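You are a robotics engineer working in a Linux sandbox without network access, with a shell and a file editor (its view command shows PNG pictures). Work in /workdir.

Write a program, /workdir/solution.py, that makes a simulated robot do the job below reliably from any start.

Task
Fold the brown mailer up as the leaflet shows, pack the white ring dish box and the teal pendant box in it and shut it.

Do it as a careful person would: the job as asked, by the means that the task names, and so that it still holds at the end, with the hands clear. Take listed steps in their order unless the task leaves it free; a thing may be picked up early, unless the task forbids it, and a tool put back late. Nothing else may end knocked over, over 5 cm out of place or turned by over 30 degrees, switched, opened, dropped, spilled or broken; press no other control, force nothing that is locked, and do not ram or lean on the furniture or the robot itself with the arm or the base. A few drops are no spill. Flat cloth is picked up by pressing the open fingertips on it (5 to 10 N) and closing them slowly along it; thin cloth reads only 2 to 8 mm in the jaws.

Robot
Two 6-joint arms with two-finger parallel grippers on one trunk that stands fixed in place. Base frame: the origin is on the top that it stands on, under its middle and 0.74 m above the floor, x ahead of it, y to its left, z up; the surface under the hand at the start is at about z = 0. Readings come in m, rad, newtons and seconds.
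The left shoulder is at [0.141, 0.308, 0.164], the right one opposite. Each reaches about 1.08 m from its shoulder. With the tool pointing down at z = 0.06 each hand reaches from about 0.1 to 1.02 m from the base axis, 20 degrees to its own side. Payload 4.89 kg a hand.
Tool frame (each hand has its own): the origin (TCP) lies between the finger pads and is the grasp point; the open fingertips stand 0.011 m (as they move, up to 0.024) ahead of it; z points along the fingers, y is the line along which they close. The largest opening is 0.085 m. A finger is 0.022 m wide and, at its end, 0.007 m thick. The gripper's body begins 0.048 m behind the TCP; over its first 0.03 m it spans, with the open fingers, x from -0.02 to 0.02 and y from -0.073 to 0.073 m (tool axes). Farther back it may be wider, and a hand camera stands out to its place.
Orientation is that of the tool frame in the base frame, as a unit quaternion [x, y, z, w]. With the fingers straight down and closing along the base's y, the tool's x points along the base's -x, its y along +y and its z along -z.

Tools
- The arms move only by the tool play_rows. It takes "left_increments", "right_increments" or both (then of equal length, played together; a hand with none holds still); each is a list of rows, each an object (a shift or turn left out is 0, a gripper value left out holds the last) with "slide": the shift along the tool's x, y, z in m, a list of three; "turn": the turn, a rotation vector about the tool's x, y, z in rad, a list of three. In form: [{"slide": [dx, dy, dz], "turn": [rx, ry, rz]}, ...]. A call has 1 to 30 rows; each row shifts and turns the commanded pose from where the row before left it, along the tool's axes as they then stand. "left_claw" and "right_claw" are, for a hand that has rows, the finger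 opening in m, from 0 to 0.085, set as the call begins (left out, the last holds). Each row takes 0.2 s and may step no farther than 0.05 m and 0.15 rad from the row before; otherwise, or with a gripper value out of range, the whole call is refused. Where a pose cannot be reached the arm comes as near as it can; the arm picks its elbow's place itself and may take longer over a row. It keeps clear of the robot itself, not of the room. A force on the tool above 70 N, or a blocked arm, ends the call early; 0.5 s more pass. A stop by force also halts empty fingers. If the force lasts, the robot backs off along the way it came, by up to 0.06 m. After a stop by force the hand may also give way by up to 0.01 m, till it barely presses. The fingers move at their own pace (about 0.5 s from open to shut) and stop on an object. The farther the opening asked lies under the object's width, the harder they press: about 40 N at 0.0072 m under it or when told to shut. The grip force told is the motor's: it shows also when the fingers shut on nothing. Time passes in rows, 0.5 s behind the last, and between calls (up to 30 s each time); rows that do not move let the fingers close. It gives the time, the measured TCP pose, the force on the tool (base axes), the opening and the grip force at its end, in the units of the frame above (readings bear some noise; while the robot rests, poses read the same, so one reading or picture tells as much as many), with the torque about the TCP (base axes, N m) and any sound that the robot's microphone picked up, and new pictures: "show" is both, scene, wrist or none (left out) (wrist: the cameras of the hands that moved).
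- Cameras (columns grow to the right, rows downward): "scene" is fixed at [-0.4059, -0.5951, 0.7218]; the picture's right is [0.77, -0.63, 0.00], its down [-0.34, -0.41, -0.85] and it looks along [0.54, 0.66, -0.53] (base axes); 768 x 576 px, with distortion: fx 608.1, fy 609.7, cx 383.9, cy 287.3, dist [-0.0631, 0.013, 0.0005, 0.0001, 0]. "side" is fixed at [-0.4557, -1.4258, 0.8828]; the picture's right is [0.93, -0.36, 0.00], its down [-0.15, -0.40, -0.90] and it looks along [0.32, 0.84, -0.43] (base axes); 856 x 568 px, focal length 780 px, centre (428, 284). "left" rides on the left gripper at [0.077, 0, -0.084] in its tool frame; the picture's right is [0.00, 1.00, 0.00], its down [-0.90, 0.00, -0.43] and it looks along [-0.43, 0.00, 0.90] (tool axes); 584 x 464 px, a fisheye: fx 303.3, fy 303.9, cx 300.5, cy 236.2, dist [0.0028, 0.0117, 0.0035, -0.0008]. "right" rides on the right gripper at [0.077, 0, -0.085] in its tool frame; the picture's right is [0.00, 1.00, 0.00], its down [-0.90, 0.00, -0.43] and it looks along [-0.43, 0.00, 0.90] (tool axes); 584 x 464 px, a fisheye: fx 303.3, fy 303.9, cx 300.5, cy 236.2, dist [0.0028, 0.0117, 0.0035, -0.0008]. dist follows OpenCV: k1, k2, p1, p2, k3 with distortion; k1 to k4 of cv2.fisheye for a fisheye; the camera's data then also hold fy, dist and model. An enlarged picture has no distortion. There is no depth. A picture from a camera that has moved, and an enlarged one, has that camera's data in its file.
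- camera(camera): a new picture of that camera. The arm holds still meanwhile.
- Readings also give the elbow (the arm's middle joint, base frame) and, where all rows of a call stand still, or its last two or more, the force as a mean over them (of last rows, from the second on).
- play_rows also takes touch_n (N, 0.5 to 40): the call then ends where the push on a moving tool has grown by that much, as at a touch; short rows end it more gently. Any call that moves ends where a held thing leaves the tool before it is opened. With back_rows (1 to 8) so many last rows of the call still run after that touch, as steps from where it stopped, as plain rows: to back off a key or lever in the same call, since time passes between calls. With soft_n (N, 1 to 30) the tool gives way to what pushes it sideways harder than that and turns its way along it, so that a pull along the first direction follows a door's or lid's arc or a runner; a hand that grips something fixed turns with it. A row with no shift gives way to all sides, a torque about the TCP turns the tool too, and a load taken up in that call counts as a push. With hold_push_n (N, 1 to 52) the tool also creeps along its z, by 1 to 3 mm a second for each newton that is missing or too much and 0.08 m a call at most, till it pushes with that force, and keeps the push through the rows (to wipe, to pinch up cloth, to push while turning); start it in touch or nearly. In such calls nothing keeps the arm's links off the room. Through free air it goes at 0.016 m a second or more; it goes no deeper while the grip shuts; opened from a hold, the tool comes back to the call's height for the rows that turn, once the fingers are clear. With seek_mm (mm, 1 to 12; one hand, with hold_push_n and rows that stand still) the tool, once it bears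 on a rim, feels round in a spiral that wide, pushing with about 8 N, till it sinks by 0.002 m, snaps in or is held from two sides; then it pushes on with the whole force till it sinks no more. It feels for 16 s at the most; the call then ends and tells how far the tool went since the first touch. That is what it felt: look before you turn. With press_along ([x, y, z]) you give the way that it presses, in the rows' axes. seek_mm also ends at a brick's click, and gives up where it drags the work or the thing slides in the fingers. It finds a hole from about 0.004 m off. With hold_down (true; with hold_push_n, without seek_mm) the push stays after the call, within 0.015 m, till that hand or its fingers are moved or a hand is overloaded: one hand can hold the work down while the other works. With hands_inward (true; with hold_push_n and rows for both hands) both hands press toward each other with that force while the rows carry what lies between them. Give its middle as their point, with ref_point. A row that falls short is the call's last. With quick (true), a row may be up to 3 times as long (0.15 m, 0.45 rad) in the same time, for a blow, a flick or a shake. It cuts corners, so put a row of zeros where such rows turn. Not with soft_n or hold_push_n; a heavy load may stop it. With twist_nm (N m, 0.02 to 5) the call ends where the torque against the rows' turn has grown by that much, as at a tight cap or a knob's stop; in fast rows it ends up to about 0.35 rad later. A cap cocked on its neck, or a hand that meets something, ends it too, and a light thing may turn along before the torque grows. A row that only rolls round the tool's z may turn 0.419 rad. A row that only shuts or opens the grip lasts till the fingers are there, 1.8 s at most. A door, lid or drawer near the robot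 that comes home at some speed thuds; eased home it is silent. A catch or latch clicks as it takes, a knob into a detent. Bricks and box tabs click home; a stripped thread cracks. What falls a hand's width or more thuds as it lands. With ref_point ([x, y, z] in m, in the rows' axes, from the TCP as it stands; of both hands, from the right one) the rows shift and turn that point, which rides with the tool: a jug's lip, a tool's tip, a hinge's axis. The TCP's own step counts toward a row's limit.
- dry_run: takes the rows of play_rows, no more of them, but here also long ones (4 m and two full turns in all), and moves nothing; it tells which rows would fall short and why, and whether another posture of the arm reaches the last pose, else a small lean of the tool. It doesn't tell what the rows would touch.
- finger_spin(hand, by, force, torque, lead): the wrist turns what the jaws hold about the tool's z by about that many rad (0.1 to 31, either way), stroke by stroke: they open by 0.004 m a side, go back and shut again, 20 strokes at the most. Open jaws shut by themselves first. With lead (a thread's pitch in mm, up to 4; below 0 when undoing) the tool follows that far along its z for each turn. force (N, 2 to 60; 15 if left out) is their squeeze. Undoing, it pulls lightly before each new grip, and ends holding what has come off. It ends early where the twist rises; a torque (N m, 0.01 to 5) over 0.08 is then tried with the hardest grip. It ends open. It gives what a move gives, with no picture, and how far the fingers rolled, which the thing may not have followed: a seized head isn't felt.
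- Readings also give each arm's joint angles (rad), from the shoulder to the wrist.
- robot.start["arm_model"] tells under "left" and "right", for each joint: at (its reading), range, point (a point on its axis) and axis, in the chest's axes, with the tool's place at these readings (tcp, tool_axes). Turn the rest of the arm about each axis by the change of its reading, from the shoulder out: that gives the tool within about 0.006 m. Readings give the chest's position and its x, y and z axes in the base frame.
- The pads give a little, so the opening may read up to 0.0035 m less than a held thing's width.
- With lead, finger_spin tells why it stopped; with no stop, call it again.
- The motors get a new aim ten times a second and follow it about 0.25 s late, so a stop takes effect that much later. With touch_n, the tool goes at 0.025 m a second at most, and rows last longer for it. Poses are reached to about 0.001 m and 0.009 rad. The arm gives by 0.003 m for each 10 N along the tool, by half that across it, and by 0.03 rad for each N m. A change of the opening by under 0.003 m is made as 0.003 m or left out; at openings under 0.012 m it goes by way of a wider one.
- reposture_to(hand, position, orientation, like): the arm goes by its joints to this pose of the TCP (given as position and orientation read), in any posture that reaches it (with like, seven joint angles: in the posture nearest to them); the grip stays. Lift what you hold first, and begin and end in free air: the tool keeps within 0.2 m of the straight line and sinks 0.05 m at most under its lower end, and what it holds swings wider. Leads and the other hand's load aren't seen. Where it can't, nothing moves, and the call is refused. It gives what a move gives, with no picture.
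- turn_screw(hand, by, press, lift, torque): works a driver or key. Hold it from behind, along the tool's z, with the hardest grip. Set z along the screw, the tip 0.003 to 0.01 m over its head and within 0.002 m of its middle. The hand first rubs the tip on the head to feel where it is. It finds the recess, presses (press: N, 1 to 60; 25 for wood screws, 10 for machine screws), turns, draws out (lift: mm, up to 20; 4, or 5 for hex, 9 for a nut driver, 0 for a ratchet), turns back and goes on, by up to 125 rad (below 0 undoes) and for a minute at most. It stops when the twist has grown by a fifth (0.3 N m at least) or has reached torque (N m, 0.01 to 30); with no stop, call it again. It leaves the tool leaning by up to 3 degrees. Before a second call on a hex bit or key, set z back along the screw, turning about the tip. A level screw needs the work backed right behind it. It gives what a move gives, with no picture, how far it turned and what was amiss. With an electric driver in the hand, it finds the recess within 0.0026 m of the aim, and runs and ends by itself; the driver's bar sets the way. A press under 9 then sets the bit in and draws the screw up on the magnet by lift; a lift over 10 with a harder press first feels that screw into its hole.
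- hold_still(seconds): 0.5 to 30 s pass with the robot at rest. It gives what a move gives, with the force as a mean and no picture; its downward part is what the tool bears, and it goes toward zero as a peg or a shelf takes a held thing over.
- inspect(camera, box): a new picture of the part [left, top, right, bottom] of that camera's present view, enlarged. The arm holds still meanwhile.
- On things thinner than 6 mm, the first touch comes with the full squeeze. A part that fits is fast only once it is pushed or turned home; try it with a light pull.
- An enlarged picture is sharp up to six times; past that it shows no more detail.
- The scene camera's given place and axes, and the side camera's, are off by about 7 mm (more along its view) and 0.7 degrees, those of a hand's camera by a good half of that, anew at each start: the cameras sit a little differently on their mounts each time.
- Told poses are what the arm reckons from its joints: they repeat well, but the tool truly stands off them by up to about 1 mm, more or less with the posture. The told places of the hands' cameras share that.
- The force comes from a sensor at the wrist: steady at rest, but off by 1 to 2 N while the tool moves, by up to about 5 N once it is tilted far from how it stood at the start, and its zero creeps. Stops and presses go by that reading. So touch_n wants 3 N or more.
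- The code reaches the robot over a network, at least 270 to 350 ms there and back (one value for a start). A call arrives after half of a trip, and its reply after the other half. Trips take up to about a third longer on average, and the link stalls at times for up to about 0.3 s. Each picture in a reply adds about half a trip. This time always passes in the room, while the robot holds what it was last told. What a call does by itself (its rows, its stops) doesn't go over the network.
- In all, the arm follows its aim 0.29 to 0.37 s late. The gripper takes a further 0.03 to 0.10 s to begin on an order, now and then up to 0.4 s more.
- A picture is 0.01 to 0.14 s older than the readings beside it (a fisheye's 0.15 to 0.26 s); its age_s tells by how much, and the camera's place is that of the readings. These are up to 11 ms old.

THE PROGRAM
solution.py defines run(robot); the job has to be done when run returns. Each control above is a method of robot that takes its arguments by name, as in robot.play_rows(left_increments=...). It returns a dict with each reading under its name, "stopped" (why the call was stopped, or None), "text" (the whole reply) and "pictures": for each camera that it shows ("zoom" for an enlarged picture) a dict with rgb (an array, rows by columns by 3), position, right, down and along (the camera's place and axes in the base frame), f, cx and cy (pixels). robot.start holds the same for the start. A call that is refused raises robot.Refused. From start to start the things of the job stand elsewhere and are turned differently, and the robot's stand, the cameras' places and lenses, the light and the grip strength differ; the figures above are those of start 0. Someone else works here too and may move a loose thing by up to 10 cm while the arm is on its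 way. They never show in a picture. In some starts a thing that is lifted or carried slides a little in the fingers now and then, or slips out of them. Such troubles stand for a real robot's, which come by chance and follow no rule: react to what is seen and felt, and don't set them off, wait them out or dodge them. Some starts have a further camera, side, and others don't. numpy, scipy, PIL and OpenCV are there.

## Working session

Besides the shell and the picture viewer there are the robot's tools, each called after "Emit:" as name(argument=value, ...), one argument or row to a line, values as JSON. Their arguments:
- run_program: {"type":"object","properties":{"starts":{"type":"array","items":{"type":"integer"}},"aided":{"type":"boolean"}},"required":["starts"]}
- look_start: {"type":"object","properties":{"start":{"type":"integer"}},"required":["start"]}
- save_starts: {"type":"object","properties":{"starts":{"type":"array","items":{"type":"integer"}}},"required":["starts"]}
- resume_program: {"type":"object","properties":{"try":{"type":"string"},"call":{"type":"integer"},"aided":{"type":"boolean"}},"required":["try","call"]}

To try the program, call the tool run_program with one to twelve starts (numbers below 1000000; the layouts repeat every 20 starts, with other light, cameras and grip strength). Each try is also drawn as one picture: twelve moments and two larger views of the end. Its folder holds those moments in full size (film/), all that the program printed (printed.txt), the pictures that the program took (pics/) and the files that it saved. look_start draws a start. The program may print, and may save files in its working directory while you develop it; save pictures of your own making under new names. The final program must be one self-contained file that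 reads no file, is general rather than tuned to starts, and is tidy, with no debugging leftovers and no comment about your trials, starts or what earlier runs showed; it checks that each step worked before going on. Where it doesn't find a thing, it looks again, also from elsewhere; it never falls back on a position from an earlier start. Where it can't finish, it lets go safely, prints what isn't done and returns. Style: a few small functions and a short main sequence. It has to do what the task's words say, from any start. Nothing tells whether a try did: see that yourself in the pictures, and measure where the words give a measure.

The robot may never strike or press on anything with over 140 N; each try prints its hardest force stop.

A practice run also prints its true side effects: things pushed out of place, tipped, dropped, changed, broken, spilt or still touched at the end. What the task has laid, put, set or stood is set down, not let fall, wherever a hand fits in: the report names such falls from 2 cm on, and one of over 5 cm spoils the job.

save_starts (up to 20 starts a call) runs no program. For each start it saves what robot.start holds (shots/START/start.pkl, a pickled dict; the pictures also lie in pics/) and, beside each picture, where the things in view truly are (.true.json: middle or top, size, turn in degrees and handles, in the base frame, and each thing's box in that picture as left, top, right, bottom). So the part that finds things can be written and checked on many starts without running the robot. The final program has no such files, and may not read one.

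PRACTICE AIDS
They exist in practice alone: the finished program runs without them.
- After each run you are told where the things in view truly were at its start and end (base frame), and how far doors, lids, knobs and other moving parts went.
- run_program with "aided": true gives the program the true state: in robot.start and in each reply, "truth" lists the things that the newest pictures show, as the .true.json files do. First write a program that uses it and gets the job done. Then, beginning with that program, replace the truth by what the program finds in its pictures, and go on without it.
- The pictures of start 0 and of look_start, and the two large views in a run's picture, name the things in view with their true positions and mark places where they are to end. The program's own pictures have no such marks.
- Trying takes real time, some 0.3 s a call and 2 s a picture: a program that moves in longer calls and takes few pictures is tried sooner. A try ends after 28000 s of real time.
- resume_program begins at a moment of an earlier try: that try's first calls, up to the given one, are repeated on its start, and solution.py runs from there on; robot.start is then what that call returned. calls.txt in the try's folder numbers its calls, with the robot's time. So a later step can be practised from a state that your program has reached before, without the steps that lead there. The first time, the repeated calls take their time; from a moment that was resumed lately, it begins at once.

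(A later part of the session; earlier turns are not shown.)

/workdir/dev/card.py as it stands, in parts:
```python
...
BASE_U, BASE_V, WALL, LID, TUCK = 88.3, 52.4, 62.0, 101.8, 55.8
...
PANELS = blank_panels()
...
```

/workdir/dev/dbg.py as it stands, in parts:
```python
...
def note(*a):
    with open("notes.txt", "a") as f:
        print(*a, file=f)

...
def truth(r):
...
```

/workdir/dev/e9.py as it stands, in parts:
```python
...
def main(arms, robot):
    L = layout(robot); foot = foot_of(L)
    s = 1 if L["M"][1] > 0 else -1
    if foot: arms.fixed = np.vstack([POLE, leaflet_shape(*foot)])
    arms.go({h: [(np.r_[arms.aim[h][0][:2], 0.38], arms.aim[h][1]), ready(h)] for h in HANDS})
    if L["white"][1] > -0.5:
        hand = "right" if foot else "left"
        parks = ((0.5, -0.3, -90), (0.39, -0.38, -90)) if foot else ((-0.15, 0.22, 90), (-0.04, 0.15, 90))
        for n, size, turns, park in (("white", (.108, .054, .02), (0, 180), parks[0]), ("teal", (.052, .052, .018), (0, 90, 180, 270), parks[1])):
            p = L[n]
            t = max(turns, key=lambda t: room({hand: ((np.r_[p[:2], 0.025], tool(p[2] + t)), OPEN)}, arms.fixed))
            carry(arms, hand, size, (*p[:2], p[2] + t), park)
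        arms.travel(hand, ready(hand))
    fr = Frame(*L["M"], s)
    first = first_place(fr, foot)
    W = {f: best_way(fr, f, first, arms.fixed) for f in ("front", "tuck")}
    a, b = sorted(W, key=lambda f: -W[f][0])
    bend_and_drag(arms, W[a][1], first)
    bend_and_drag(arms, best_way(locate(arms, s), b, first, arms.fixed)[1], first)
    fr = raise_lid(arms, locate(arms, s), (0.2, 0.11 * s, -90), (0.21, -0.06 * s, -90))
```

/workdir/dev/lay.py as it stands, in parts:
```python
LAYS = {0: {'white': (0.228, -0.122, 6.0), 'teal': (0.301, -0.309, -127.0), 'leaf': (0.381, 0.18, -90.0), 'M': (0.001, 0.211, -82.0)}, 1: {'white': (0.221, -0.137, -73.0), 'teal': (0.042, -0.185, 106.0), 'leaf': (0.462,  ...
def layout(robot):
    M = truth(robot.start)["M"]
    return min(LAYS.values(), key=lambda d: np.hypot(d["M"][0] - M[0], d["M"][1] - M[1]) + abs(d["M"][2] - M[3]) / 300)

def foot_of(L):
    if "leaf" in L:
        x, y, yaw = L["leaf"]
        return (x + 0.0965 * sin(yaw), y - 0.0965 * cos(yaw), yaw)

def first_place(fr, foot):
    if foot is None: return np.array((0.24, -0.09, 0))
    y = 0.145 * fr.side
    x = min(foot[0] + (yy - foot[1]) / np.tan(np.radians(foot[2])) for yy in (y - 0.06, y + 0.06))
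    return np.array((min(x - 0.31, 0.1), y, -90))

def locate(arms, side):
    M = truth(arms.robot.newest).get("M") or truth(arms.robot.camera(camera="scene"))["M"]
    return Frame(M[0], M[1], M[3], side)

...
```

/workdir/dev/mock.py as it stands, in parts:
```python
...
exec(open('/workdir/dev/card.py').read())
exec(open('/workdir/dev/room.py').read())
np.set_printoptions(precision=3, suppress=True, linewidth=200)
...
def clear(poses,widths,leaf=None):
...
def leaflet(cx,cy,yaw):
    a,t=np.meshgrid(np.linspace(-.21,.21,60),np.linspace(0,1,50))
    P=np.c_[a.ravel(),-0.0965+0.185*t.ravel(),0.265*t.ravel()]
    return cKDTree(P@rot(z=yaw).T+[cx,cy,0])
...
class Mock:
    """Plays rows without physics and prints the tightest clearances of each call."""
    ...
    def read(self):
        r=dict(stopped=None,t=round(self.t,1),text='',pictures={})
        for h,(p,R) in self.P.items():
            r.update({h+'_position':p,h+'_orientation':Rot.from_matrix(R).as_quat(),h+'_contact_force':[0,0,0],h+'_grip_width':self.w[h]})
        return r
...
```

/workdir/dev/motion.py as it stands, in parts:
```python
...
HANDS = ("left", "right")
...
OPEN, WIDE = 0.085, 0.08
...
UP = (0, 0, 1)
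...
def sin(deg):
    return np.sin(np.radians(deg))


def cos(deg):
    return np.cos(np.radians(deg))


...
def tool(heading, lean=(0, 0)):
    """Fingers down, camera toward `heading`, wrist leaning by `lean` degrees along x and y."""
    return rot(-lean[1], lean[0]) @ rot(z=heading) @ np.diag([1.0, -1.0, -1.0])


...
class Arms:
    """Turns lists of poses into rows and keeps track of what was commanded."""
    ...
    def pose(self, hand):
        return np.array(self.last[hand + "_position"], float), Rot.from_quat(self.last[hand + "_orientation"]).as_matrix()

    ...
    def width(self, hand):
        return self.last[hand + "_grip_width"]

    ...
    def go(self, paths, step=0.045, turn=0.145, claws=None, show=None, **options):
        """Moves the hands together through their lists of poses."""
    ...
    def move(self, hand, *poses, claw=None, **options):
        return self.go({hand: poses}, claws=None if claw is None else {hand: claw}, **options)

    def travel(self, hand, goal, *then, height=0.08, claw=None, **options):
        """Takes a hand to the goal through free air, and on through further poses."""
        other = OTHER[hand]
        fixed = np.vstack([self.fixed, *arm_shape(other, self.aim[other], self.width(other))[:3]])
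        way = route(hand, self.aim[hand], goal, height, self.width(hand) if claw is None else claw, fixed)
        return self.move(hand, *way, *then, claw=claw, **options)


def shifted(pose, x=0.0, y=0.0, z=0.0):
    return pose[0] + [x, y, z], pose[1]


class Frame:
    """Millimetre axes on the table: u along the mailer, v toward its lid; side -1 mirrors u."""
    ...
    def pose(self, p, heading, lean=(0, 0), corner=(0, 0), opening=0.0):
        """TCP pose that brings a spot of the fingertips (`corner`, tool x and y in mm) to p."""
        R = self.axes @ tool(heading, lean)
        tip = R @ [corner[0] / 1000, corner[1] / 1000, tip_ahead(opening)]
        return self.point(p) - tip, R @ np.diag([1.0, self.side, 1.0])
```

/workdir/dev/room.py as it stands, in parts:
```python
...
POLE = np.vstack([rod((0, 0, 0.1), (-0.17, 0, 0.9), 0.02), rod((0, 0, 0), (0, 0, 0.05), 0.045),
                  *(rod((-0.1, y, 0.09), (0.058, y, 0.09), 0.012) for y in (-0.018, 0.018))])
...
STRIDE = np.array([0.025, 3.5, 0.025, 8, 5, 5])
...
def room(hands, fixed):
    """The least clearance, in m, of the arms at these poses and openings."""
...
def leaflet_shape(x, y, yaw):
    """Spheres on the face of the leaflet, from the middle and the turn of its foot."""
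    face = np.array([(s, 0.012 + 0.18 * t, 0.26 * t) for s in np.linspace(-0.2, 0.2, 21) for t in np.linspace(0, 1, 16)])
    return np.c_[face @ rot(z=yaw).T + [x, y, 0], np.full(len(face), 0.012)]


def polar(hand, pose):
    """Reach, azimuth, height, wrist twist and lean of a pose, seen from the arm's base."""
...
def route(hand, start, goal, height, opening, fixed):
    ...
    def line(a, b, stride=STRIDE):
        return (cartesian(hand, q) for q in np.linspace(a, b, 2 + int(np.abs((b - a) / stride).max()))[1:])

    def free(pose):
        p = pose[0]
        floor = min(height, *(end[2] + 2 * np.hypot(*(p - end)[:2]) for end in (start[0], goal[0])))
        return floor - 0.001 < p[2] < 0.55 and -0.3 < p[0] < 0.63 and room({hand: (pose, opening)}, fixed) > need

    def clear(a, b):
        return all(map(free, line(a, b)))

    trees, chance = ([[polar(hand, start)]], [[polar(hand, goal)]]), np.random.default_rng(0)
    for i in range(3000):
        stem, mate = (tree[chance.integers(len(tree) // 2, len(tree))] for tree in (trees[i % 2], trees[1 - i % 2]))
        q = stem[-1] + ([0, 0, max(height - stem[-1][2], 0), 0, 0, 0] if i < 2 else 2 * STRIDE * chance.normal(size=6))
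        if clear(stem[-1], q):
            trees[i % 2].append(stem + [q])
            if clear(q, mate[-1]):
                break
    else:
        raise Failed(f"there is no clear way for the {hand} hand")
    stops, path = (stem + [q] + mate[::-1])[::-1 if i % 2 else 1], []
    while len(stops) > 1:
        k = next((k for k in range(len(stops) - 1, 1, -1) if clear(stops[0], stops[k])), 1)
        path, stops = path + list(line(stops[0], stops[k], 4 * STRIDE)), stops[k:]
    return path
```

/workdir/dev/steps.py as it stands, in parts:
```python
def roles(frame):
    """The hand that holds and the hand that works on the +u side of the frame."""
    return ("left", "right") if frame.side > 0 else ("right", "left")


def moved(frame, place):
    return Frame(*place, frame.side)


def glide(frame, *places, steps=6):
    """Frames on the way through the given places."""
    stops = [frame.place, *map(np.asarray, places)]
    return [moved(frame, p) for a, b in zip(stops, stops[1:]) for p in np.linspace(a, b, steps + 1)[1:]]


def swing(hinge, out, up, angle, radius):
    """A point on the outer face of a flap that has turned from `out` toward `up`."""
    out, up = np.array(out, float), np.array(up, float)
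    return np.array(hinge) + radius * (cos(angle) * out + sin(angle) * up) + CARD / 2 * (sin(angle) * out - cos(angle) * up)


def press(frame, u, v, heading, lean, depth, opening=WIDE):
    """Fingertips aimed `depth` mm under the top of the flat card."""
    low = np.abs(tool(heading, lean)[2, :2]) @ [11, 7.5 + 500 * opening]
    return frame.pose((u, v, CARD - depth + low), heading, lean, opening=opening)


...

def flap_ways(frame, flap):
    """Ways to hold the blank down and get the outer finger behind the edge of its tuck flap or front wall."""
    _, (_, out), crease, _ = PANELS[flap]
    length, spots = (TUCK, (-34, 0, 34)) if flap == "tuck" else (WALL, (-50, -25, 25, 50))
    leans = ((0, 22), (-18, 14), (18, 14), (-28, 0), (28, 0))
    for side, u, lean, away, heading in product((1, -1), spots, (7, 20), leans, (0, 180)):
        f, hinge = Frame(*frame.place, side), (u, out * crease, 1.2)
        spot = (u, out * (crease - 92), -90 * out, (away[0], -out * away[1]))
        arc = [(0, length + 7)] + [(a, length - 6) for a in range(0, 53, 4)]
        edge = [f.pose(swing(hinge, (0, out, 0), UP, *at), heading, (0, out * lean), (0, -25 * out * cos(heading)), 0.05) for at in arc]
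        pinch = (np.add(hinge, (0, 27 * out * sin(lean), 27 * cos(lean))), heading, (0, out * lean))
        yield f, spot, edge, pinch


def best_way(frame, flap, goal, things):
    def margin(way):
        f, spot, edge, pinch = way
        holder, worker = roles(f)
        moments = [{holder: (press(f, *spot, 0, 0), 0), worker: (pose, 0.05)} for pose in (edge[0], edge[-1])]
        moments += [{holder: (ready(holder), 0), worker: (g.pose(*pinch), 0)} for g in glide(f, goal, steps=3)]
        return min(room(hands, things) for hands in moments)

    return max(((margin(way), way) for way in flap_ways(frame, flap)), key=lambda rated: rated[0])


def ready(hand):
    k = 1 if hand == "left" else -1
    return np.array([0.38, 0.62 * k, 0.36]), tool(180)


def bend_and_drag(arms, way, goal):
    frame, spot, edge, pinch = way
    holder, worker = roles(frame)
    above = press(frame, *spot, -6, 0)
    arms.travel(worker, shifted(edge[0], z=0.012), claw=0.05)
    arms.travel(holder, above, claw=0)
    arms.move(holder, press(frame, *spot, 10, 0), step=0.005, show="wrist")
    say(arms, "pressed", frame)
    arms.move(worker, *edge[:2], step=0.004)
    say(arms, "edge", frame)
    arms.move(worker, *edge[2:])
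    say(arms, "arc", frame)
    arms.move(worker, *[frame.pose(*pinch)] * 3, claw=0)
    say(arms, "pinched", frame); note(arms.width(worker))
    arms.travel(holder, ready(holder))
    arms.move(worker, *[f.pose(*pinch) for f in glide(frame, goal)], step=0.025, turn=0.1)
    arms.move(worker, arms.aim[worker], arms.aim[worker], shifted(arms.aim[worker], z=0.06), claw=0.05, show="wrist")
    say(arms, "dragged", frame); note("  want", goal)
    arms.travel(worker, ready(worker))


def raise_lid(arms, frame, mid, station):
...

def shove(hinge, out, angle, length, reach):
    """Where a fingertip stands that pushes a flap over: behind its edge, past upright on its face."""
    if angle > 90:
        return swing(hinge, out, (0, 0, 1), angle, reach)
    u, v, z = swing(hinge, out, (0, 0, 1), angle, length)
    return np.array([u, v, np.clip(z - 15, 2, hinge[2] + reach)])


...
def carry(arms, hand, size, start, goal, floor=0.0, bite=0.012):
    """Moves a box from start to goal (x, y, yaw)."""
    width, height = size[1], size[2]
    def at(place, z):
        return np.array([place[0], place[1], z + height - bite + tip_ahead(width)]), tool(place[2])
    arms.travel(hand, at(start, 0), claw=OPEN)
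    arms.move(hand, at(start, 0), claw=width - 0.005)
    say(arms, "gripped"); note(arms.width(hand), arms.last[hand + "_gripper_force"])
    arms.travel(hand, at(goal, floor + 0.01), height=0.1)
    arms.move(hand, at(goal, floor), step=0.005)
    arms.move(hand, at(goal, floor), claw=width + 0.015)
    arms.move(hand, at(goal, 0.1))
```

```bash
cd /workdir && python3 - <<'EOF'
s=open('dev/steps.py').read()
a=s.index('    for side, u, lean, away'); b=s.index('def best_way')
s=s[:a]+'''    for side, u, lean, away, heading in product((1, -1), spots, (0, -14, 14), leans, (0, 180)):
        f, hinge, hand = Frame(*frame.place, side), (u, out * crease, 1.2), (heading, (lean, 6 * out))
        spot = (u, out * (crease - 92), -90 * out, (away[0], -out * away[1]))
        corner = np.array([11 * np.sign(lean), -25 * out]) * cos(heading)
        arc = [(0, length + 7)] + [(a, length - 8) for a in range(0, 53, 4)]
        edge = [f.pose(swing(hinge, (0, out, 0), UP, *at), *hand, corner, 0.05) for at in arc]
        yield f, spot, edge, (np.add(hinge, (0, 3 * out, 27)), *hand)


'''+s[b:]
s=s.replace("press(frame, *spot, 10, 0), step=0.005, show","press(frame, *spot, 14, 0), step=0.005, show").replace("claw=width - 0.005)","claw=width - 0.008)").replace("arms.move(hand, at(start, 0), claw=width","arms.move(hand, at(start, 0), at(start, 0), claw=width")
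s=s.replace("leans = ((0, 22), (-18, 14), (18, 14), (-28, 0), (28, 0))","leans = ((0, 22), (0, 32), (-20, 18), (20, 18), (-30, 0), (30, 0))")
open('dev/steps.py','w').write(s)
r=open('dev/room.py').read()
a=r.index('    trees, chance'); b=r.index('        if clear(stem[-1], q):')
r=r[:a]+'''    trees, chance = ([[polar(hand, start)]], [[polar(hand, goal)]]), np.random.default_rng(0)
    for i in range(4000):
        stem, mate = (tree[chance.integers(len(tree) // 2, len(tree))] for tree in (trees[i % 2], trees[1 - i % 2]))
        wander = 0.12 * chance.random() * (mate[-1] - stem[-1]) + STRIDE * chance.normal([0, 0, 1, 0, 0, 0], 1.5)
        q = stem[-1] + ([0, 0, max(height - stem[-1][2], 0), 0, 0, 0] if i < 2 else wander)
'''+r[b:]
r=r.replace(" and -0.3 < p[0] < 0.63","").replace("p[2] < 0.55","p[2] < 0.5")
r=r.replace('''    stops, path = (stem + [q] + mate[::-1])[::-1 if i % 2 else 1], []
    while len(stops) > 1:
        k = next((k for k in range(len(stops) - 1, 1, -1) if clear(stops[0], stops[k])), 1)
        path, stops = path + list(line(stops[0], stops[k], 4 * STRIDE)), stops[k:]
    return path
''','''    stops = (stem + [q] + mate[::-1])[::-1 if i % 2 else 1]
    for pull in (1, 1, 0.5, 1, 0.25, 1):
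        for k in range(len(stops) - 2, 0, -1):
            q = stops[k] + pull * ((stops[k - 1] + stops[k + 1]) / 2 - stops[k])
            if clear(stops[k - 1], q) and clear(q, stops[k + 1]):
                stops[k:k + 1] = [q] if pull < 1 else []
    return [pose for a, b in zip(stops, stops[1:]) for pose in line(a, b, 4 * STRIDE)]
''')
open('dev/room.py','w').write(r)
l=open('dev/lay.py').read()
l+='''
def fixed_of(foot):
    return np.vstack([POLE, leaflet_shape(*foot), [100.58, 0, 0.3, 100]]) if foot else np.vstack([POLE, leaflet_shape(-0.06, -0.3, 90), [-100.36, 0, 0.3, 100]])
'''
open('dev/lay.py','w').write(l)
EOF
sed -i 's/    if foot: arms.fixed = .*/    arms.fixed = fixed_of(foot)/' dev/e9.py
cat > dev/m1.py <<'EOF'
import sys,time; sys.path.insert(0,'/workdir/dev')
from mock import *
exec(open('/workdir/dev/steps.py').read())
exec(open('/workdir/dev/lay.py').read())
say=note=snap=lambda *a,**k:None
def setup(s,**k):
    L=LAYS[s]; foot=foot_of(L)
    arms=Arms(Mock({h:ready(h) for h in HANDS},leaflet(*L['leaf']) if foot else None,**k)); arms.fixed=fixed_of(foot)
    return arms,Frame(*L['M'],1 if L['M'][1]>0 else -1),foot
if __name__=='__main__':
    for s in map(int,sys.argv[1:]):
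      try:
        t0=time.time()
        arms,fr,foot=setup(s,lim=0.011); th=arms.fixed
        first=first_place(fr,foot)
        W={f:best_way(fr,f,first,th) for f in ('front','tuck')}
        a=max(W,key=lambda f:W[f][0]); b='tuck' if a=='front' else 'front'
        w2=best_way(moved(fr,first),b,first,th)
        print(s,first,a,round(W[a][0]*1000),roles(W[a][1][0])[1],W[a][1][1],W[a][1][3][1:],'|',b,round(w2[0]*1000),roles(w2[1][0])[1],w2[1][1],w2[1][3][1:],flush=True)
        bend_and_drag(arms,W[a][1],first); bend_and_drag(arms,w2[1],first)
        fr=raise_lid(arms,moved(fr,first),(0.2,0.11*fr.side,-90),(0.21,-0.06*fr.side,-90))
        print('   t',round(arms.robot.t),round(time.time()-t0))
      except Failed as e: print('   FAILED',e)
EOF
export OMP_NUM_THREADS=1; time (timeout 500 python3 dev/m1.py 0 1 2 3 4 5 6 7 8 9 > tmp/o1.txt 2>&1 & timeout 500 python3 dev/m1.py 10 11 12 13 14 15 16 17 18 19 > tmp/o2.txt 2>&1; wait); cat tmp/o1.txt tmp/o2.txt | cut -c1-200
```

```text
0 [ -0.026   0.145 -90.   ] front 53 left (-25, 39.6, 90, (0, 32)) (0, (0, -6)) | tuck 14 right (34, 124.19999999999999, -90, (0, -22)) (0, (-14, 6))
  t=52 bend_and_drag:72>travel:112 | arms 7 pad/cyl@14/24
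  t=68 bend_and_drag:81>travel:112 | arms 10 follower/w2@10/30
   t 112 20
1 [  0.061   0.145 -90.   ] tuck 31 right (34, 124.19999999999999, -90, (20, -18)) (0, (-14, 6)) | front 48 left (50, 39.6, 90, (0, 32)) (0, (-14, -6))
   t 106 24
2 [  0.072   0.145 -90.   ] tuck 28 right (0, 124.19999999999999, -90, (20, -18)) (0, (14, 6)) | front 46 left (50, 39.6, 90, (0, 32)) (0, (-14, -6))
   t 107 18
3 [  0.076   0.145 -90.   ] tuck 24 right (0, 124.19999999999999, -90, (20, -18)) (0, (14, 6)) | front 47 left (25, 39.6, 90, (0, 32)) (0, (-14, -6))
   t 107 18
4 [  0.042   0.145 -90.   ] tuck 32 right (34, 124.19999999999999, -90, (20, -18)) (0, (-14, 6)) | front 53 left (50, 39.6, 90, (0, 32)) (0, (-14, -6))
   t 105 19
5 [  0.079   0.145 -90.   ] tuck 8 right (34, 124.19999999999999, -90, (20, -18)) (0, (-14, 6)) | front 48 left (25, 39.6, 90, (0, 32)) (0, (-14, -6))
   t 103 20
6 [  0.062   0.145 -90.   ] front 41 left (25, 39.6, 90, (0, 32)) (0, (-14, -6)) | tuck 22 right (-34, 124.19999999999999, -90, (20, -18)) (0, (14, 6))
   t 105 21
7 [ 0.24 -0.09  0.  ] front 31 left (-25, 39.6, 90, (0, 32)) (180, (0, -6)) | tuck 52 left (-34, 124.19999999999999, -90, (0, -32)) (0, (-14, 6))
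   t 104 14
8 [ 0.24 -0.09  0.  ] front 35 left (-25, 39.6, 90, (-20, 18)) (180, (0, -6)) | tuck 52 left (-34, 124.19999999999999, -90, (0, -32)) (0, (-14, 6))
   t 101 14
9 [  0.1     0.145 -90.   ] tuck 38 right (34, 124.19999999999999, -90, (20, -18)) (0, (-14, 6)) | front 53 left (25, 39.6, 90, (0, 32)) (0, (-14, -6))
   t 104 16
10 [ 0.24 -0.09  0.  ] front 35 right (-25, 39.6, 90, (20, 18)) (180, (0, -6)) | tuck 52 left (-34, 124.19999999999999, -90, (0, -32)) (0, (-14, 6))
   t 104 15
11 [  0.069   0.145 -90.   ] front 31 left (-25, 39.6, 90, (0, 22)) (0, (0, -6)) | tuck 33 right (34, 124.19999999999999, -90, (0, -32)) (0, (-14, 6))
   t 104 24
12 [  0.025   0.145 -90.   ] front 35 left (-25, 39.6, 90, (-20, 18)) (0, (0, -6)) | tuck 20 right (34, 124.19999999999999, -90, (0, -22)) (0, (14, 6))
  t=93 raise_lid:107>travel:112 | arms 8 back/cyl@18/28
   t 108 21
13 [ 0.24 -0.09  0.  ] front 35 right (50, 39.6, 90, (20, 18)) (180, (0, -6)) | tuck 52 left (-34, 124.19999999999999, -90, (0, -32)) (0, (-14, 6))
   t 100 13
14 [  0.02    0.145 -90.   ] front 42 left (25, 39.6, 90, (0, 32)) (0, (-14, -6)) | tuck 30 right (34, 124.19999999999999, -90, (0, -32)) (0, (0, 6))
   t 108 21
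15 [  0.036  -0.145 -90.   ] front 35 right (-25, 39.6, 90, (0, 32)) (0, (0, -6)) | tuck 20 right (34, 124.19999999999999, -90, (-30, 0)) (0, (14, 6))
   t 109 21
16 [  0.1     0.145 -90.   ] front 28 left (-50, 39.6, 90, (0, 22)) (0, (0, -6)) | tuck 25 right (34, 124.19999999999999, -90, (0, -22)) (0, (-14, 6))
   t 106 16
17 [ 0.24 -0.09  0.  ] front 41 right (50, 39.6, 90, (20, 18)) (180, (-14, -6)) | tuck 52 left (-34, 124.19999999999999, -90, (0, -32)) (0, (-14, 6))
   t 102 12
18 [  0.1     0.145 -90.   ] front 48 left (-25, 39.6, 90, (0, 32)) (0, (0, -6)) | tuck 34 right (34, 124.19999999999999, -90, (0, -32)) (0, (-14, 6))
   t 103 19
19 [  0.1     0.145 -90.   ] tuck 41 left (-34, 124.19999999999999, -90, (0, -32)) (0, (0, 6)) | front 53 left (25, 39.6, 90, (0, 32)) (0, (-14, -6))
   t 109 18
real	3m4.903s
user	5m36.203s
sys	0m27.076s
```

```bash
cd /workdir && sed -i 's/((0.5, -0.3, -90), (0.39, -0.38, -90))/((0.47, -0.29, -90), (0.38, -0.39, -90))/' dev/e9.py && ./mk motion card room cam dbg steps lay e9
```

```text
(no output)
```

Emit:
run_program(
  starts=[19,0,8],
  aided=true,
)

```text
start 19: the program ran to its end; ended at 17 s after 4 calls; force stops 0; side effects: none; picture: runs/022_start19/film.png
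truly, at the start (base frame, m): brown mailer middle [0.109, 0.189, 0.002], turned -107.0 degrees; white ring dish box middle [0.34, -0.127, 0.01], turned -95.0 degrees; brown mailer inside top [0.113, 0.188, 0.003], turned -107.0 degrees; teal pendant box middle [0.284, -0.259, 0.009], turned 1.0 degrees; mailer leaflet middle [0.52, 0.223, 0.133], turned -77.0 degrees; brown mailer tuck flap middle [0.342, 0.118, 0.002], turned to -0.0 degrees (shut 90.0, open 0.0); brown mailer left lid wing middle [0.296, 0.236, 0.002], turned to 0.0 degrees (shut 90.0, open 0.0); brown mailer right lid wing middle [0.239, 0.046, 0.002], turned to 0.0 degrees (shut 90.0, open 0.0)
truly, at the end (base frame, m): brown mailer middle [0.109, 0.189, 0.002], turned -107.0 degrees; white ring dish box middle [0.342, -0.173, 0.01], turned -95.0 degrees; brown mailer inside top [0.113, 0.188, 0.003], turned -107.0 degrees; teal pendant box middle [0.284, -0.259, 0.009], turned 1.0 degrees; brown mailer right lid wing middle [0.239, 0.046, 0.002], turned to 0.0 degrees (shut 90.0, open 0.0); brown mailer tuck flap middle [0.342, 0.118, 0.002], turned to -0.0 degrees (shut 90.0, open 0.0); brown mailer right back ear middle [0.156, 0.062, 0.002], turned to 0.0 degrees (shut 90.0, open 0.0); brown mailer lid middle [0.267, 0.141, 0.002], turned to -0.0 degrees (shut 90.0, open 0.0); brown mailer right inner wall middle [0.055, 0.01, 0.002], turned to 0.0 degrees (shut 90.0, open 0.0); brown mailer right wall top middle [0.064, 0.042, 0.002], turned to 0.0 degrees (shut 90.0, open 0.0); brown mailer back wall middle [0.189, 0.165, 0.002], turned to -0.0 degrees (shut 90.0, open 0.0); brown mailer right outer wall middle [0.074, 0.075, 0.002], turned to -0.0 degrees (shut 90.0, open 0.0);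 brown mailer left lid wing middle [0.296, 0.236, 0.002], turned to 0.0 degrees (shut 90.0, open 0.0); mailer leaflet middle [0.52, 0.223, 0.133], turned -77.0 degrees; brown mailer left back ear middle [0.219, 0.269, 0.002], turned to 0.0 degrees (shut 90.0, open 0.0); brown mailer right front ear middle [-0.001, 0.11, 0.002], turned to -0.0 degrees (shut 90.0, open 0.0)
truly, parts that move: brown mailer tuck flap turns from 90 (shut) to 0 (open) degrees: -0 at the start, -0 to -0 on the way, -0 at the end; brown mailer left lid wing turns from 90 (shut) to 0 (open) degrees: 0 at the start, 0 to 0 on the way, 0 at the end; brown mailer right lid wing turns from 90 (shut) to 0 (open) degrees: 0 at the start, 0 to 0 on the way, 0 at the end; brown mailer right back ear turns from 90 (shut) to 0 (open) degrees: 0 at the start, 0 to 0 on the way, 0 at the end; brown mailer lid turns from 90 (shut) to 0 (open) degrees: -0 at the start, -0 to -0 on the way, -0 at the end; brown mailer right inner wall turns from 90 (shut) to 0 (open) degrees: 0 at the start, 0 to 0 on the way, 0 at the end; brown mailer right wall top turns from 90 (shut) to 0 (open) degrees: 0 at the start, 0 to 0 on the way, 0 at the end; brown mailer back wall turns from 90 (shut) to 0 (open) degrees: -0 at the start, -0 to -0 on the way, -0 at the end
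FAILED stopped in row 3 (right hand): the held thing left the tool; the commanded pose is now the measured one

start 0: the program ran to its end; ended at 62 s after 20 calls; force stops 1, the hardest at 70 N; side effects: none; picture: runs/022_start0/film.png
truly, at the start (base frame, m): brown mailer middle [0.001, 0.211, 0.002], turned -82.0 degrees; white ring dish box middle [0.228, -0.122, 0.01], turned 6.0 degrees; brown mailer inside top [0.005, 0.211, 0.003], turned -82.0 degrees; teal pendant box middle [0.301, -0.309, 0.009], turned -127.0 degrees; mailer leaflet middle [0.381, 0.18, 0.133], turned -90.0 degrees; brown mailer right lid wing middle [0.179, 0.135, 0.002], turned to 0.0 degrees (shut 90.0, open 0.0)
truly, at the end (base frame, m): brown mailer middle [0.012, 0.215, 0.002], turned -81.0 degrees; white ring dish box middle [0.47, -0.289, 0.01], turned 90.0 degrees; brown mailer inside top [0.016, 0.215, 0.003], turned -81.0 degrees; teal pendant box middle [0.31, -0.332, 0.009], turned -128.0 degrees; brown mailer back wall middle [0.094, 0.227, 0.002], turned to 0.1 degrees (shut 90.0, open 0.0); brown mailer front wall middle [-0.069, 0.202, 0.011], turned to 18.8 degrees (shut 90.0, open 0.0); brown mailer right back ear middle [0.109, 0.12, 0.002], turned to 0.4 degrees (shut 90.0, open 0.0); brown mailer right front ear middle [-0.052, 0.096, 0.011], turned to 0.0 degrees (shut 90.0, open 0.0); brown mailer right outer wall middle [0.03, 0.097, 0.002], turned to 0.4 degrees (shut 90.0, open 0.0); brown mailer lid middle [0.175, 0.24, 0.002], turned to -0.2 degrees (shut 90.0, open 0.0); brown mailer right wall top middle [0.035, 0.063, 0.002], turned to -0.1 degrees (shut 90.0, open 0.0); brown mailer left back ear middle [0.077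, 0.334, 0.002], turned to 0.0 degrees (shut 90.0, open 0.0); brown mailer right lid wing middle [0.19, 0.141, 0.002], turned to 0.0 degrees (shut 90.0, open 0.0); brown mailer left front ear middle [-0.084, 0.309, 0.011], turned to 0.0 degrees (shut 90.0, open 0.0); brown mailer left outer wall middle [-0.006, 0.333, 0.002], turned to 0.5 degrees (shut 90.0, open 0.0); brown mailer right inner wall middle [0.04, 0.029, 0.002], turned to -0.1 degrees (shut 90.0, open 0.0)
truly, parts that move: brown mailer right lid wing turns from 90 (shut) to 0 (open) degrees: 0 at the start, 0 to 0 on the way, 0 at the end; brown mailer right inner wall turns from 90 (shut) to 0 (open) degrees: 0 at the start, -0.1 to 0 on the way, -0.1 at the end; brown mailer right back ear turns from 90 (shut) to 0 (open) degrees: 0 at the start, 0 to 0.4 on the way, 0.4 at the end; brown mailer right outer wall turns from 90 (shut) to 0 (open) degrees: -0 at the start, -0 to 0.9 on the way, 0.4 at the end; brown mailer lid turns from 90 (shut) to 0 (open) degrees: -0 at the start, -0.2 to -0 on the way, -0.2 at the end; brown mailer right front ear turns from 90 (shut) to 0 (open) degrees: -0 at the start, -0 to -0 on the way, 0 at the end; brown mailer tuck flap turns from 90 (shut) to 0 (open) degrees: -0 at the start, -0 to -0 on the way, -0 at the end; brown mailer back wall turns from 90 (shut) to 0 (open) degrees: -0 at the start, -0 to 0.3 on the way, 0.1 at the end
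FAILED stopped in row 2 (right hand): the force on the tool passed its limit at 70 N (the readings are from after the stop); the commanded pose is now the measured one

start 8: the program ran to its end; ended at 63 s after 20 calls; force stops 1, the hardest at 74 N; side effects: parcel is still touched; picture: runs/022_start8/film.png
truly, at the start (base frame, m): brown mailer middle [0.242, -0.167, 0.002], turned 91.0 degrees; white ring dish box middle [0.1, 0.116, 0.01], turned 164.0 degrees; brown mailer inside top [0.238, -0.167, 0.003], turned 91.0 degrees; teal pendant box middle [0.237, 0.143, 0.009], turned -63.0 degrees; brown mailer left front ear middle [0.325, -0.274, 0.002], turned to -0.0 degrees (shut 90.0, open 0.0); brown mailer left inner wall middle [0.244, -0.354, 0.002], turned to 0.0 degrees (shut 90.0, open 0.0)
truly, at the end (base frame, m): brown mailer middle [0.237, -0.167, 0.002], turned 90.0 degrees; white ring dish box middle [-0.15, 0.22, 0.01], turned -90.0 degrees; brown mailer inside top [0.233, -0.167, 0.003], turned 90.0 degrees; teal pendant box middle [-0.041, 0.15, 0.009], turned 0.0 degrees; brown mailer back wall middle [0.154, -0.167, 0.002], turned to 0.2 degrees (shut 90.0, open 0.0); brown mailer front wall middle [0.317, -0.167, 0.016], turned to 28.4 degrees (shut 90.0, open 0.0); brown mailer right back ear middle [0.155, -0.059, 0.002], turned to 0.1 degrees (shut 90.0, open 0.0); brown mailer right outer wall middle [0.237, -0.047, 0.002], turned to 0.8 degrees (shut 90.0, open 0.0); brown mailer right front ear middle [0.315, -0.059, 0.016], turned to 0.0 degrees (shut 90.0, open 0.0); brown mailer right wall top middle [0.237, -0.013, 0.002], turned to -0.0 degrees (shut 90.0, open 0.0); brown mailer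 lid middle [0.072, -0.168, 0.002], turned to -0.3 degrees (shut 90.0, open 0.0); brown mailer right lid wing middle [0.071, -0.068, 0.002], turned to 0.0 degrees (shut 90.0, open 0.0); brown mailer left front ear middle [0.316, -0.275, 0.016], turned to -0.0 degrees (shut 90.0, open 0.0); brown mailer left back ear middle [0.156, -0.275, 0.002], turned to 0.2 degrees (shut 90.0, open 0.0); brown mailer right inner wall middle [0.236, 0.021, 0.003], turned to -0.0 degrees (shut 90.0, open 0.0); brown mailer left outer wall middle [0.238, -0.286, 0.002], turned to 0.7 degrees (shut 90.0, open 0.0)
truly, parts that move: brown mailer left front ear turns from 90 (shut) to 0 (open) degrees: -0 at the start, -0 to -0 on the way, -0 at the end; brown mailer left inner wall turns from 90 (shut) to 0 (open) degrees: 0 at the start, 0 to 0 on the way, 0 at the end; brown mailer right inner wall turns from 90 (shut) to 0 (open) degrees: 0 at the start, 0 to 0 on the way, -0 at the end; brown mailer right back ear turns from 90 (shut) to 0 (open) degrees: 0 at the start, 0 to 0.1 on the way, 0.1 at the end; brown mailer right lid wing turns from 90 (shut) to 0 (open) degrees: 0 at the start, 0 to 0 on the way, 0 at the end; brown mailer right wall top turns from 90 (shut) to 0 (open) degrees: 0 at the start, 0 to 0 on the way, -0 at the end; brown mailer right outer wall turns from 90 (shut) to 0 (open) degrees: -0 at the start, -0 to 0.8 on the way, 0.8 at the end; brown mailer right front ear turns from 90 (shut) to 0 (open) degrees: -0 at the start, -0 to -0 on the way, 0 at the end
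FAILED stopped in row 3 (left hand): the force on the tool passed its limit at 74 N (the readings are from after the stop); the commanded pose is now the measured one
```

```bash
cd /workdir; for s in 19 0 8; do echo == $s; cut -c1-150 runs/022_start$s/notes.txt; done
```

```text
== 19
#3 gripped t=15.4 L[0 0 0]e0.8 R[1 1 9]e3.5 M=(0.109, 0.189, 0.002, -107.0, 0)
0.0504 4.5
  STOPPED 4 stopped in row 3 (right hand): the held thing left the tool; the commanded pose is now the measured one
#4 failed t=16.7 L[0 0 0]e0.0 R[0 0 0]e0.0 M=(0.109, 0.189, 0.002, -107.0, 0) stopped:stopped in row 3 (right hand): the held thing left the tool; the
== 0
#3 gripped t=12.4 L[0 0 0]e0.7 R[0 1 1]e1.4 M=(0.001, 0.211, 0.002, -82.0, 0)
0.0539 38.7
#9 gripped t=25.3 L[0 0 0]e0.7 R[ 2 -1  6]e3.0 M=(0.001, 0.211, 0.002, -82.0, 0)
0.0465 2.4
#17 pressed t=54.3 L[0 0 0]e1.1 R[-9 -5 32]e13.0 M=(0.001, 0.211, 0.002, -82.0, 0)
#18 edge t=56.9 L[  0 -13   0]e3.0 R[-5  2 30]e13.4 M=(0.003, 0.212, 0.002, -82.0, 0)
#19 arc t=60.6 L[ 2 -9  4]e2.9 R[-4  4 29]e13.6 F=46.3 M=(0.004, 0.212, 0.002, -82.0, 0) row=0.9
  STOPPED 20 stopped in row 2 (right hand): the force on the tool passed its limit at 70 N (the readings are from after the stop); the commanded pose 
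#20 failed t=61.8 L[0 0 1]e0.0 R[ 1 -1  1]e0.0 F=18.8 M=(0.012, 0.215, 0.002, -81.0, 0) stopped:stopped in row 2 (right hand): the force on the tool p
== 8
#3 gripped t=12.8 L[1 0 0]e0.5 R[0 0 0]e1.4 M=(0.242, -0.167, 0.002, 91.0, 0)
0.0541 42.9
#9 gripped t=27.3 L[1 0 1]e1.1 R[0 0 0]e1.3 M=(0.242, -0.167, 0.002, 91.0, 0)
0.0518 43.0
#17 pressed t=55.5 L[0 0 0]e1.5 R[ 6  3 36]e10.8 M=(0.242, -0.167, 0.002, 91.0, 0)
#18 edge t=58.1 L[ -1 -17   0]e5.9 R[ 5  3 36]e10.8 M=(0.242, -0.167, 0.002, 90.0, 0)
#19 arc t=61.7 L[ -3 -12   7]e5.2 R[ 4  5 36]e10.9 F=47.9 M=(0.241, -0.167, 0.002, 90.0, 0)
  STOPPED 20 stopped in row 3 (left hand): the force on the tool passed its limit at 74 N (the readings are from after the stop); the commanded pose i
#20 failed t=63.1 L[0 0 1]e0.0 R[-1  1  3]e0.0 F=28.4 M=(0.237, -0.167, 0.002, 90.0, 0) low=0.7 row=0.8 stopped:stopped in row 3 (left hand): the forc
```

```bash
cd /workdir && python3 - <<'EOF'
s=open('dev/steps.py').read()
a=s.index('def flap_ways'); b=s.index('def shove(')
new='''class Bend:
    """One way to bend the tuck flap or the front wall up: where one hand holds the blank and how the other stands."""

    def __init__(self, flap, side, u, lean, away, heading):
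        _, (_, self.out), crease, _ = PANELS[flap]
        self.length = TUCK if flap == "tuck" else WALL
        self.side, self.hinge, self.hand = side, np.array([u, self.out * crease, 1.2]), (heading, (lean, 6 * self.out))
        self.spot = (u, self.out * (crease - 92), -90 * self.out, (away[0], -self.out * away[1]))
        self.corner = np.array([11 * np.sign(lean), -25 * self.out]) * cos(heading)
        self.holder, self.worker = HANDS[::side]

    def hold(self, frame, depth):
        return press(Frame(*frame.place, self.side), *self.spot, depth, 0)

    def edge(self, frame, angle, beyond):
        p = swing(self.hinge, (0, self.out, 0), UP, angle, self.length + beyond)
        return Frame(*frame.place, self.side).pose(p, *self.hand, self.corner, 0.05)

    def astride(self, frame, out, z, opening=0.05):
        return Frame(*frame.place, self.side).pose(self.hinge + (0, self.out * out, z), *self.hand, (self.corner[0], 0), opening)

    def margin(self, frame, goal, fixed):
        moments = [(self.hold(frame, 0), (pose, 0.05)) for pose in (self.edge(frame, 0, 7), self.edge(frame, 52, -8), self.astride(frame, 5, 10))]
        moments += [(ready(self.holder), (self.astride(f, 0, 7, 0), 0)) for f in glide(frame, goal, steps=3)]
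        return min(room({self.holder: (hold, 0), self.worker: work}, fixed) for hold, work in moments)


def best_bend(frame, flaps, goal, fixed):
    leans = ((0, 22), (0, 32), (-20, 18), (20, 18), (-30, 0), (30, 0))
    ways = [Bend(flap, *way) for flap in flaps
            for way in product((1, -1), (-34, 0, 34) if flap == "tuck" else (-50, -25, 25, 50), (0, -14, 14), leans, (0, 180))]
    return max(ways, key=lambda bend: bend.margin(frame, goal, fixed))


def ready(hand):
    return np.array([0.38, 0.62 if hand == "left" else -0.62, 0.36]), tool(180)


def bend_and_drag(arms, frame, bend, goal):
    holder, worker = bend.holder, bend.worker
    arms.travel(worker, shifted(bend.edge(frame, 0, 7), z=0.012), claw=0.05)
    arms.travel(holder, bend.hold(frame, -6), claw=0)
    arms.move(holder, bend.hold(frame, 14), step=0.005, show="wrist")
    say(arms, "pressed", frame)
    arms.move(worker, bend.edge(frame, 0, 7), bend.edge(frame, 0, -8), step=0.004)
    say(arms, "edge", frame)
    arms.move(worker, *[bend.edge(frame, a, -8) for a in range(4, 53, 4)])
    say(arms, "arc", frame)
    arms.move(worker, bend.edge(frame, 50, 6), bend.edge(frame, 28, 8), bend.edge(frame, 9, 5), bend.astride(frame, 20, 17), bend.astride(frame, 5, 14), step=0.012)
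    say(arms, "astride", frame)
    arms.move(worker, *[bend.astride(frame, 1, 7, 0)] * 3, claw=0)
    say(arms, "pinched", frame); note(arms.width(worker))
    arms.travel(holder, ready(holder))
    arms.move(worker, *[bend.astride(f, 1, 7, 0) for f in glide(frame, goal)], step=0.025, turn=0.1)
    frame = moved(frame, goal)
    arms.move(worker, bend.astride(frame, 1, 7, 0), bend.astride(frame, 8, 10), bend.astride(frame, 25, 15), bend.astride(frame, 25, 65), claw=0.05, show="wrist")
    say(arms, "dragged", frame); note("  want", goal)
    arms.travel(worker, ready(worker))


def raise_lid(arms, frame, mid, station):
    holder, worker = roles(frame)

    def pinch(f, angle, out=0, opening=0):
        return f.pose((20, BASE_V + (WALL + LID) * cos(angle) + out, (WALL + LID) * sin(angle) + 8 + 100 * opening), 0, (0, -angle / 14), opening=opening)

    def on_base(f, depth, lean=0):
        return press(f, 0, -35, 180, (0, -lean), depth, 0)

    arms.travel(worker, shifted(pinch(frame, 0, 27, 0.06), z=0.06), pinch(frame, 0, 27, 0.06), height=0.1, claw=0.06, show="wrist")
    say(arms, "astride", frame)
    arms.move(worker, pinch(frame, 0), step=0.008, claw=0)
    say(arms, "pinched", frame); note(arms.width(worker))
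    if abs(frame.place[2] + 90) < 45:
        frame = moved(frame, frame.place + [0.06, 0, 0])
        arms.move(worker, pinch(frame, 0))
    arms.travel(holder, on_base(frame, -60), on_base(frame, -3), on_base(frame, 1), height=0.1, claw=0)
    say(arms, "on base", frame)
    way = glide(frame, (mid[0] - 0.03, frame.place[1], mid[2]), steps=8) + [moved(frame, mid)]
    arms.go({worker: [pinch(f, a) for f, a in zip(way, (8, 16, 23, 30, 36, 42, 47, 52, 57))], holder: [on_base(f, 1) for f in way]}, step=0.025)
    frame = way[-1]
    say(arms, "half", frame)
    arms.move(holder, on_base(frame, 1, 12), on_base(frame, 1, 25), on_base(frame, 7, 25))
    arms.move(worker, *[pinch(frame, a) for a in range(65, 111, 9)], show="wrist")
    say(arms, "raised", frame)
    arms.move(worker, *[pinch(frame, a) for a in range(100, 54, -9)])
    arms.move(holder, on_base(frame, -15, 25), shifted(on_base(frame, -60), y=0.01 * frame.side))
    say(arms, "off", frame)
    frame = moved(frame, station)
    arms.move(worker, pinch(frame, 55), step=0.025)
    say(arms, "station", frame)
    arms.move(worker, pinch(frame, 55), pinch(frame, 55), shifted(pinch(frame, 55), z=0.12), claw=0.04, show="wrist")
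    say(arms, "released", frame)
    return frame


'''
open('dev/steps.py','w').write(s[:a]+new+s[b:])
EOF
cat > dev/e9.py <<'EOF'

def main(arms, robot):
    L = layout(robot); foot = foot_of(L)
    s = 1 if L["M"][1] > 0 else -1
    arms.fixed = fixed_of(foot)
    arms.go({h: [(np.r_[arms.aim[h][0][:2], 0.38], arms.aim[h][1]), ready(h)] for h in HANDS})
    if L["white"][1] > -0.5:
        hand = "right" if foot else "left"
        parks = ((0.47, -0.29, -90), (0.38, -0.39, -90)) if foot else ((-0.15, 0.22, 90), (-0.04, 0.15, 90))
        for n, size, turns, park in (("white", (.108, .054, .02), (0, 180), parks[0]), ("teal", (.052, .052, .018), (0, 90, 180, 270), parks[1])):
            p = L[n]
            t = max(turns, key=lambda t: room({hand: ((np.r_[p[:2], 0.025], tool(p[2] + t)), OPEN)}, arms.fixed))
            arms.travel(hand, (np.r_[p[:2], 0.07], tool(p[2] + t)), claw=OPEN, show="wrist")
            q = truth(arms.last)[n]; note(p, q)
            carry(arms, hand, size, (*q[:2], q[3] + t), park)
        arms.travel(hand, ready(hand))
    fr = locate(arms, s)
    first = first_place(fr, foot)
    bend = best_bend(fr, ("front", "tuck"), first, arms.fixed)
    bend_and_drag(arms, fr, bend, first)
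    fr = locate(arms, s)
    bend_and_drag(arms, fr, best_bend(fr, ["tuck" if bend.out < 0 else "front"], first, arms.fixed), first)
    fr = raise_lid(arms, locate(arms, s), (0.2, 0.11 * s, -90), (0.21, -0.06 * s, -90))
EOF
./mk motion card room cam dbg steps lay e9
```

```text
(no output)
```

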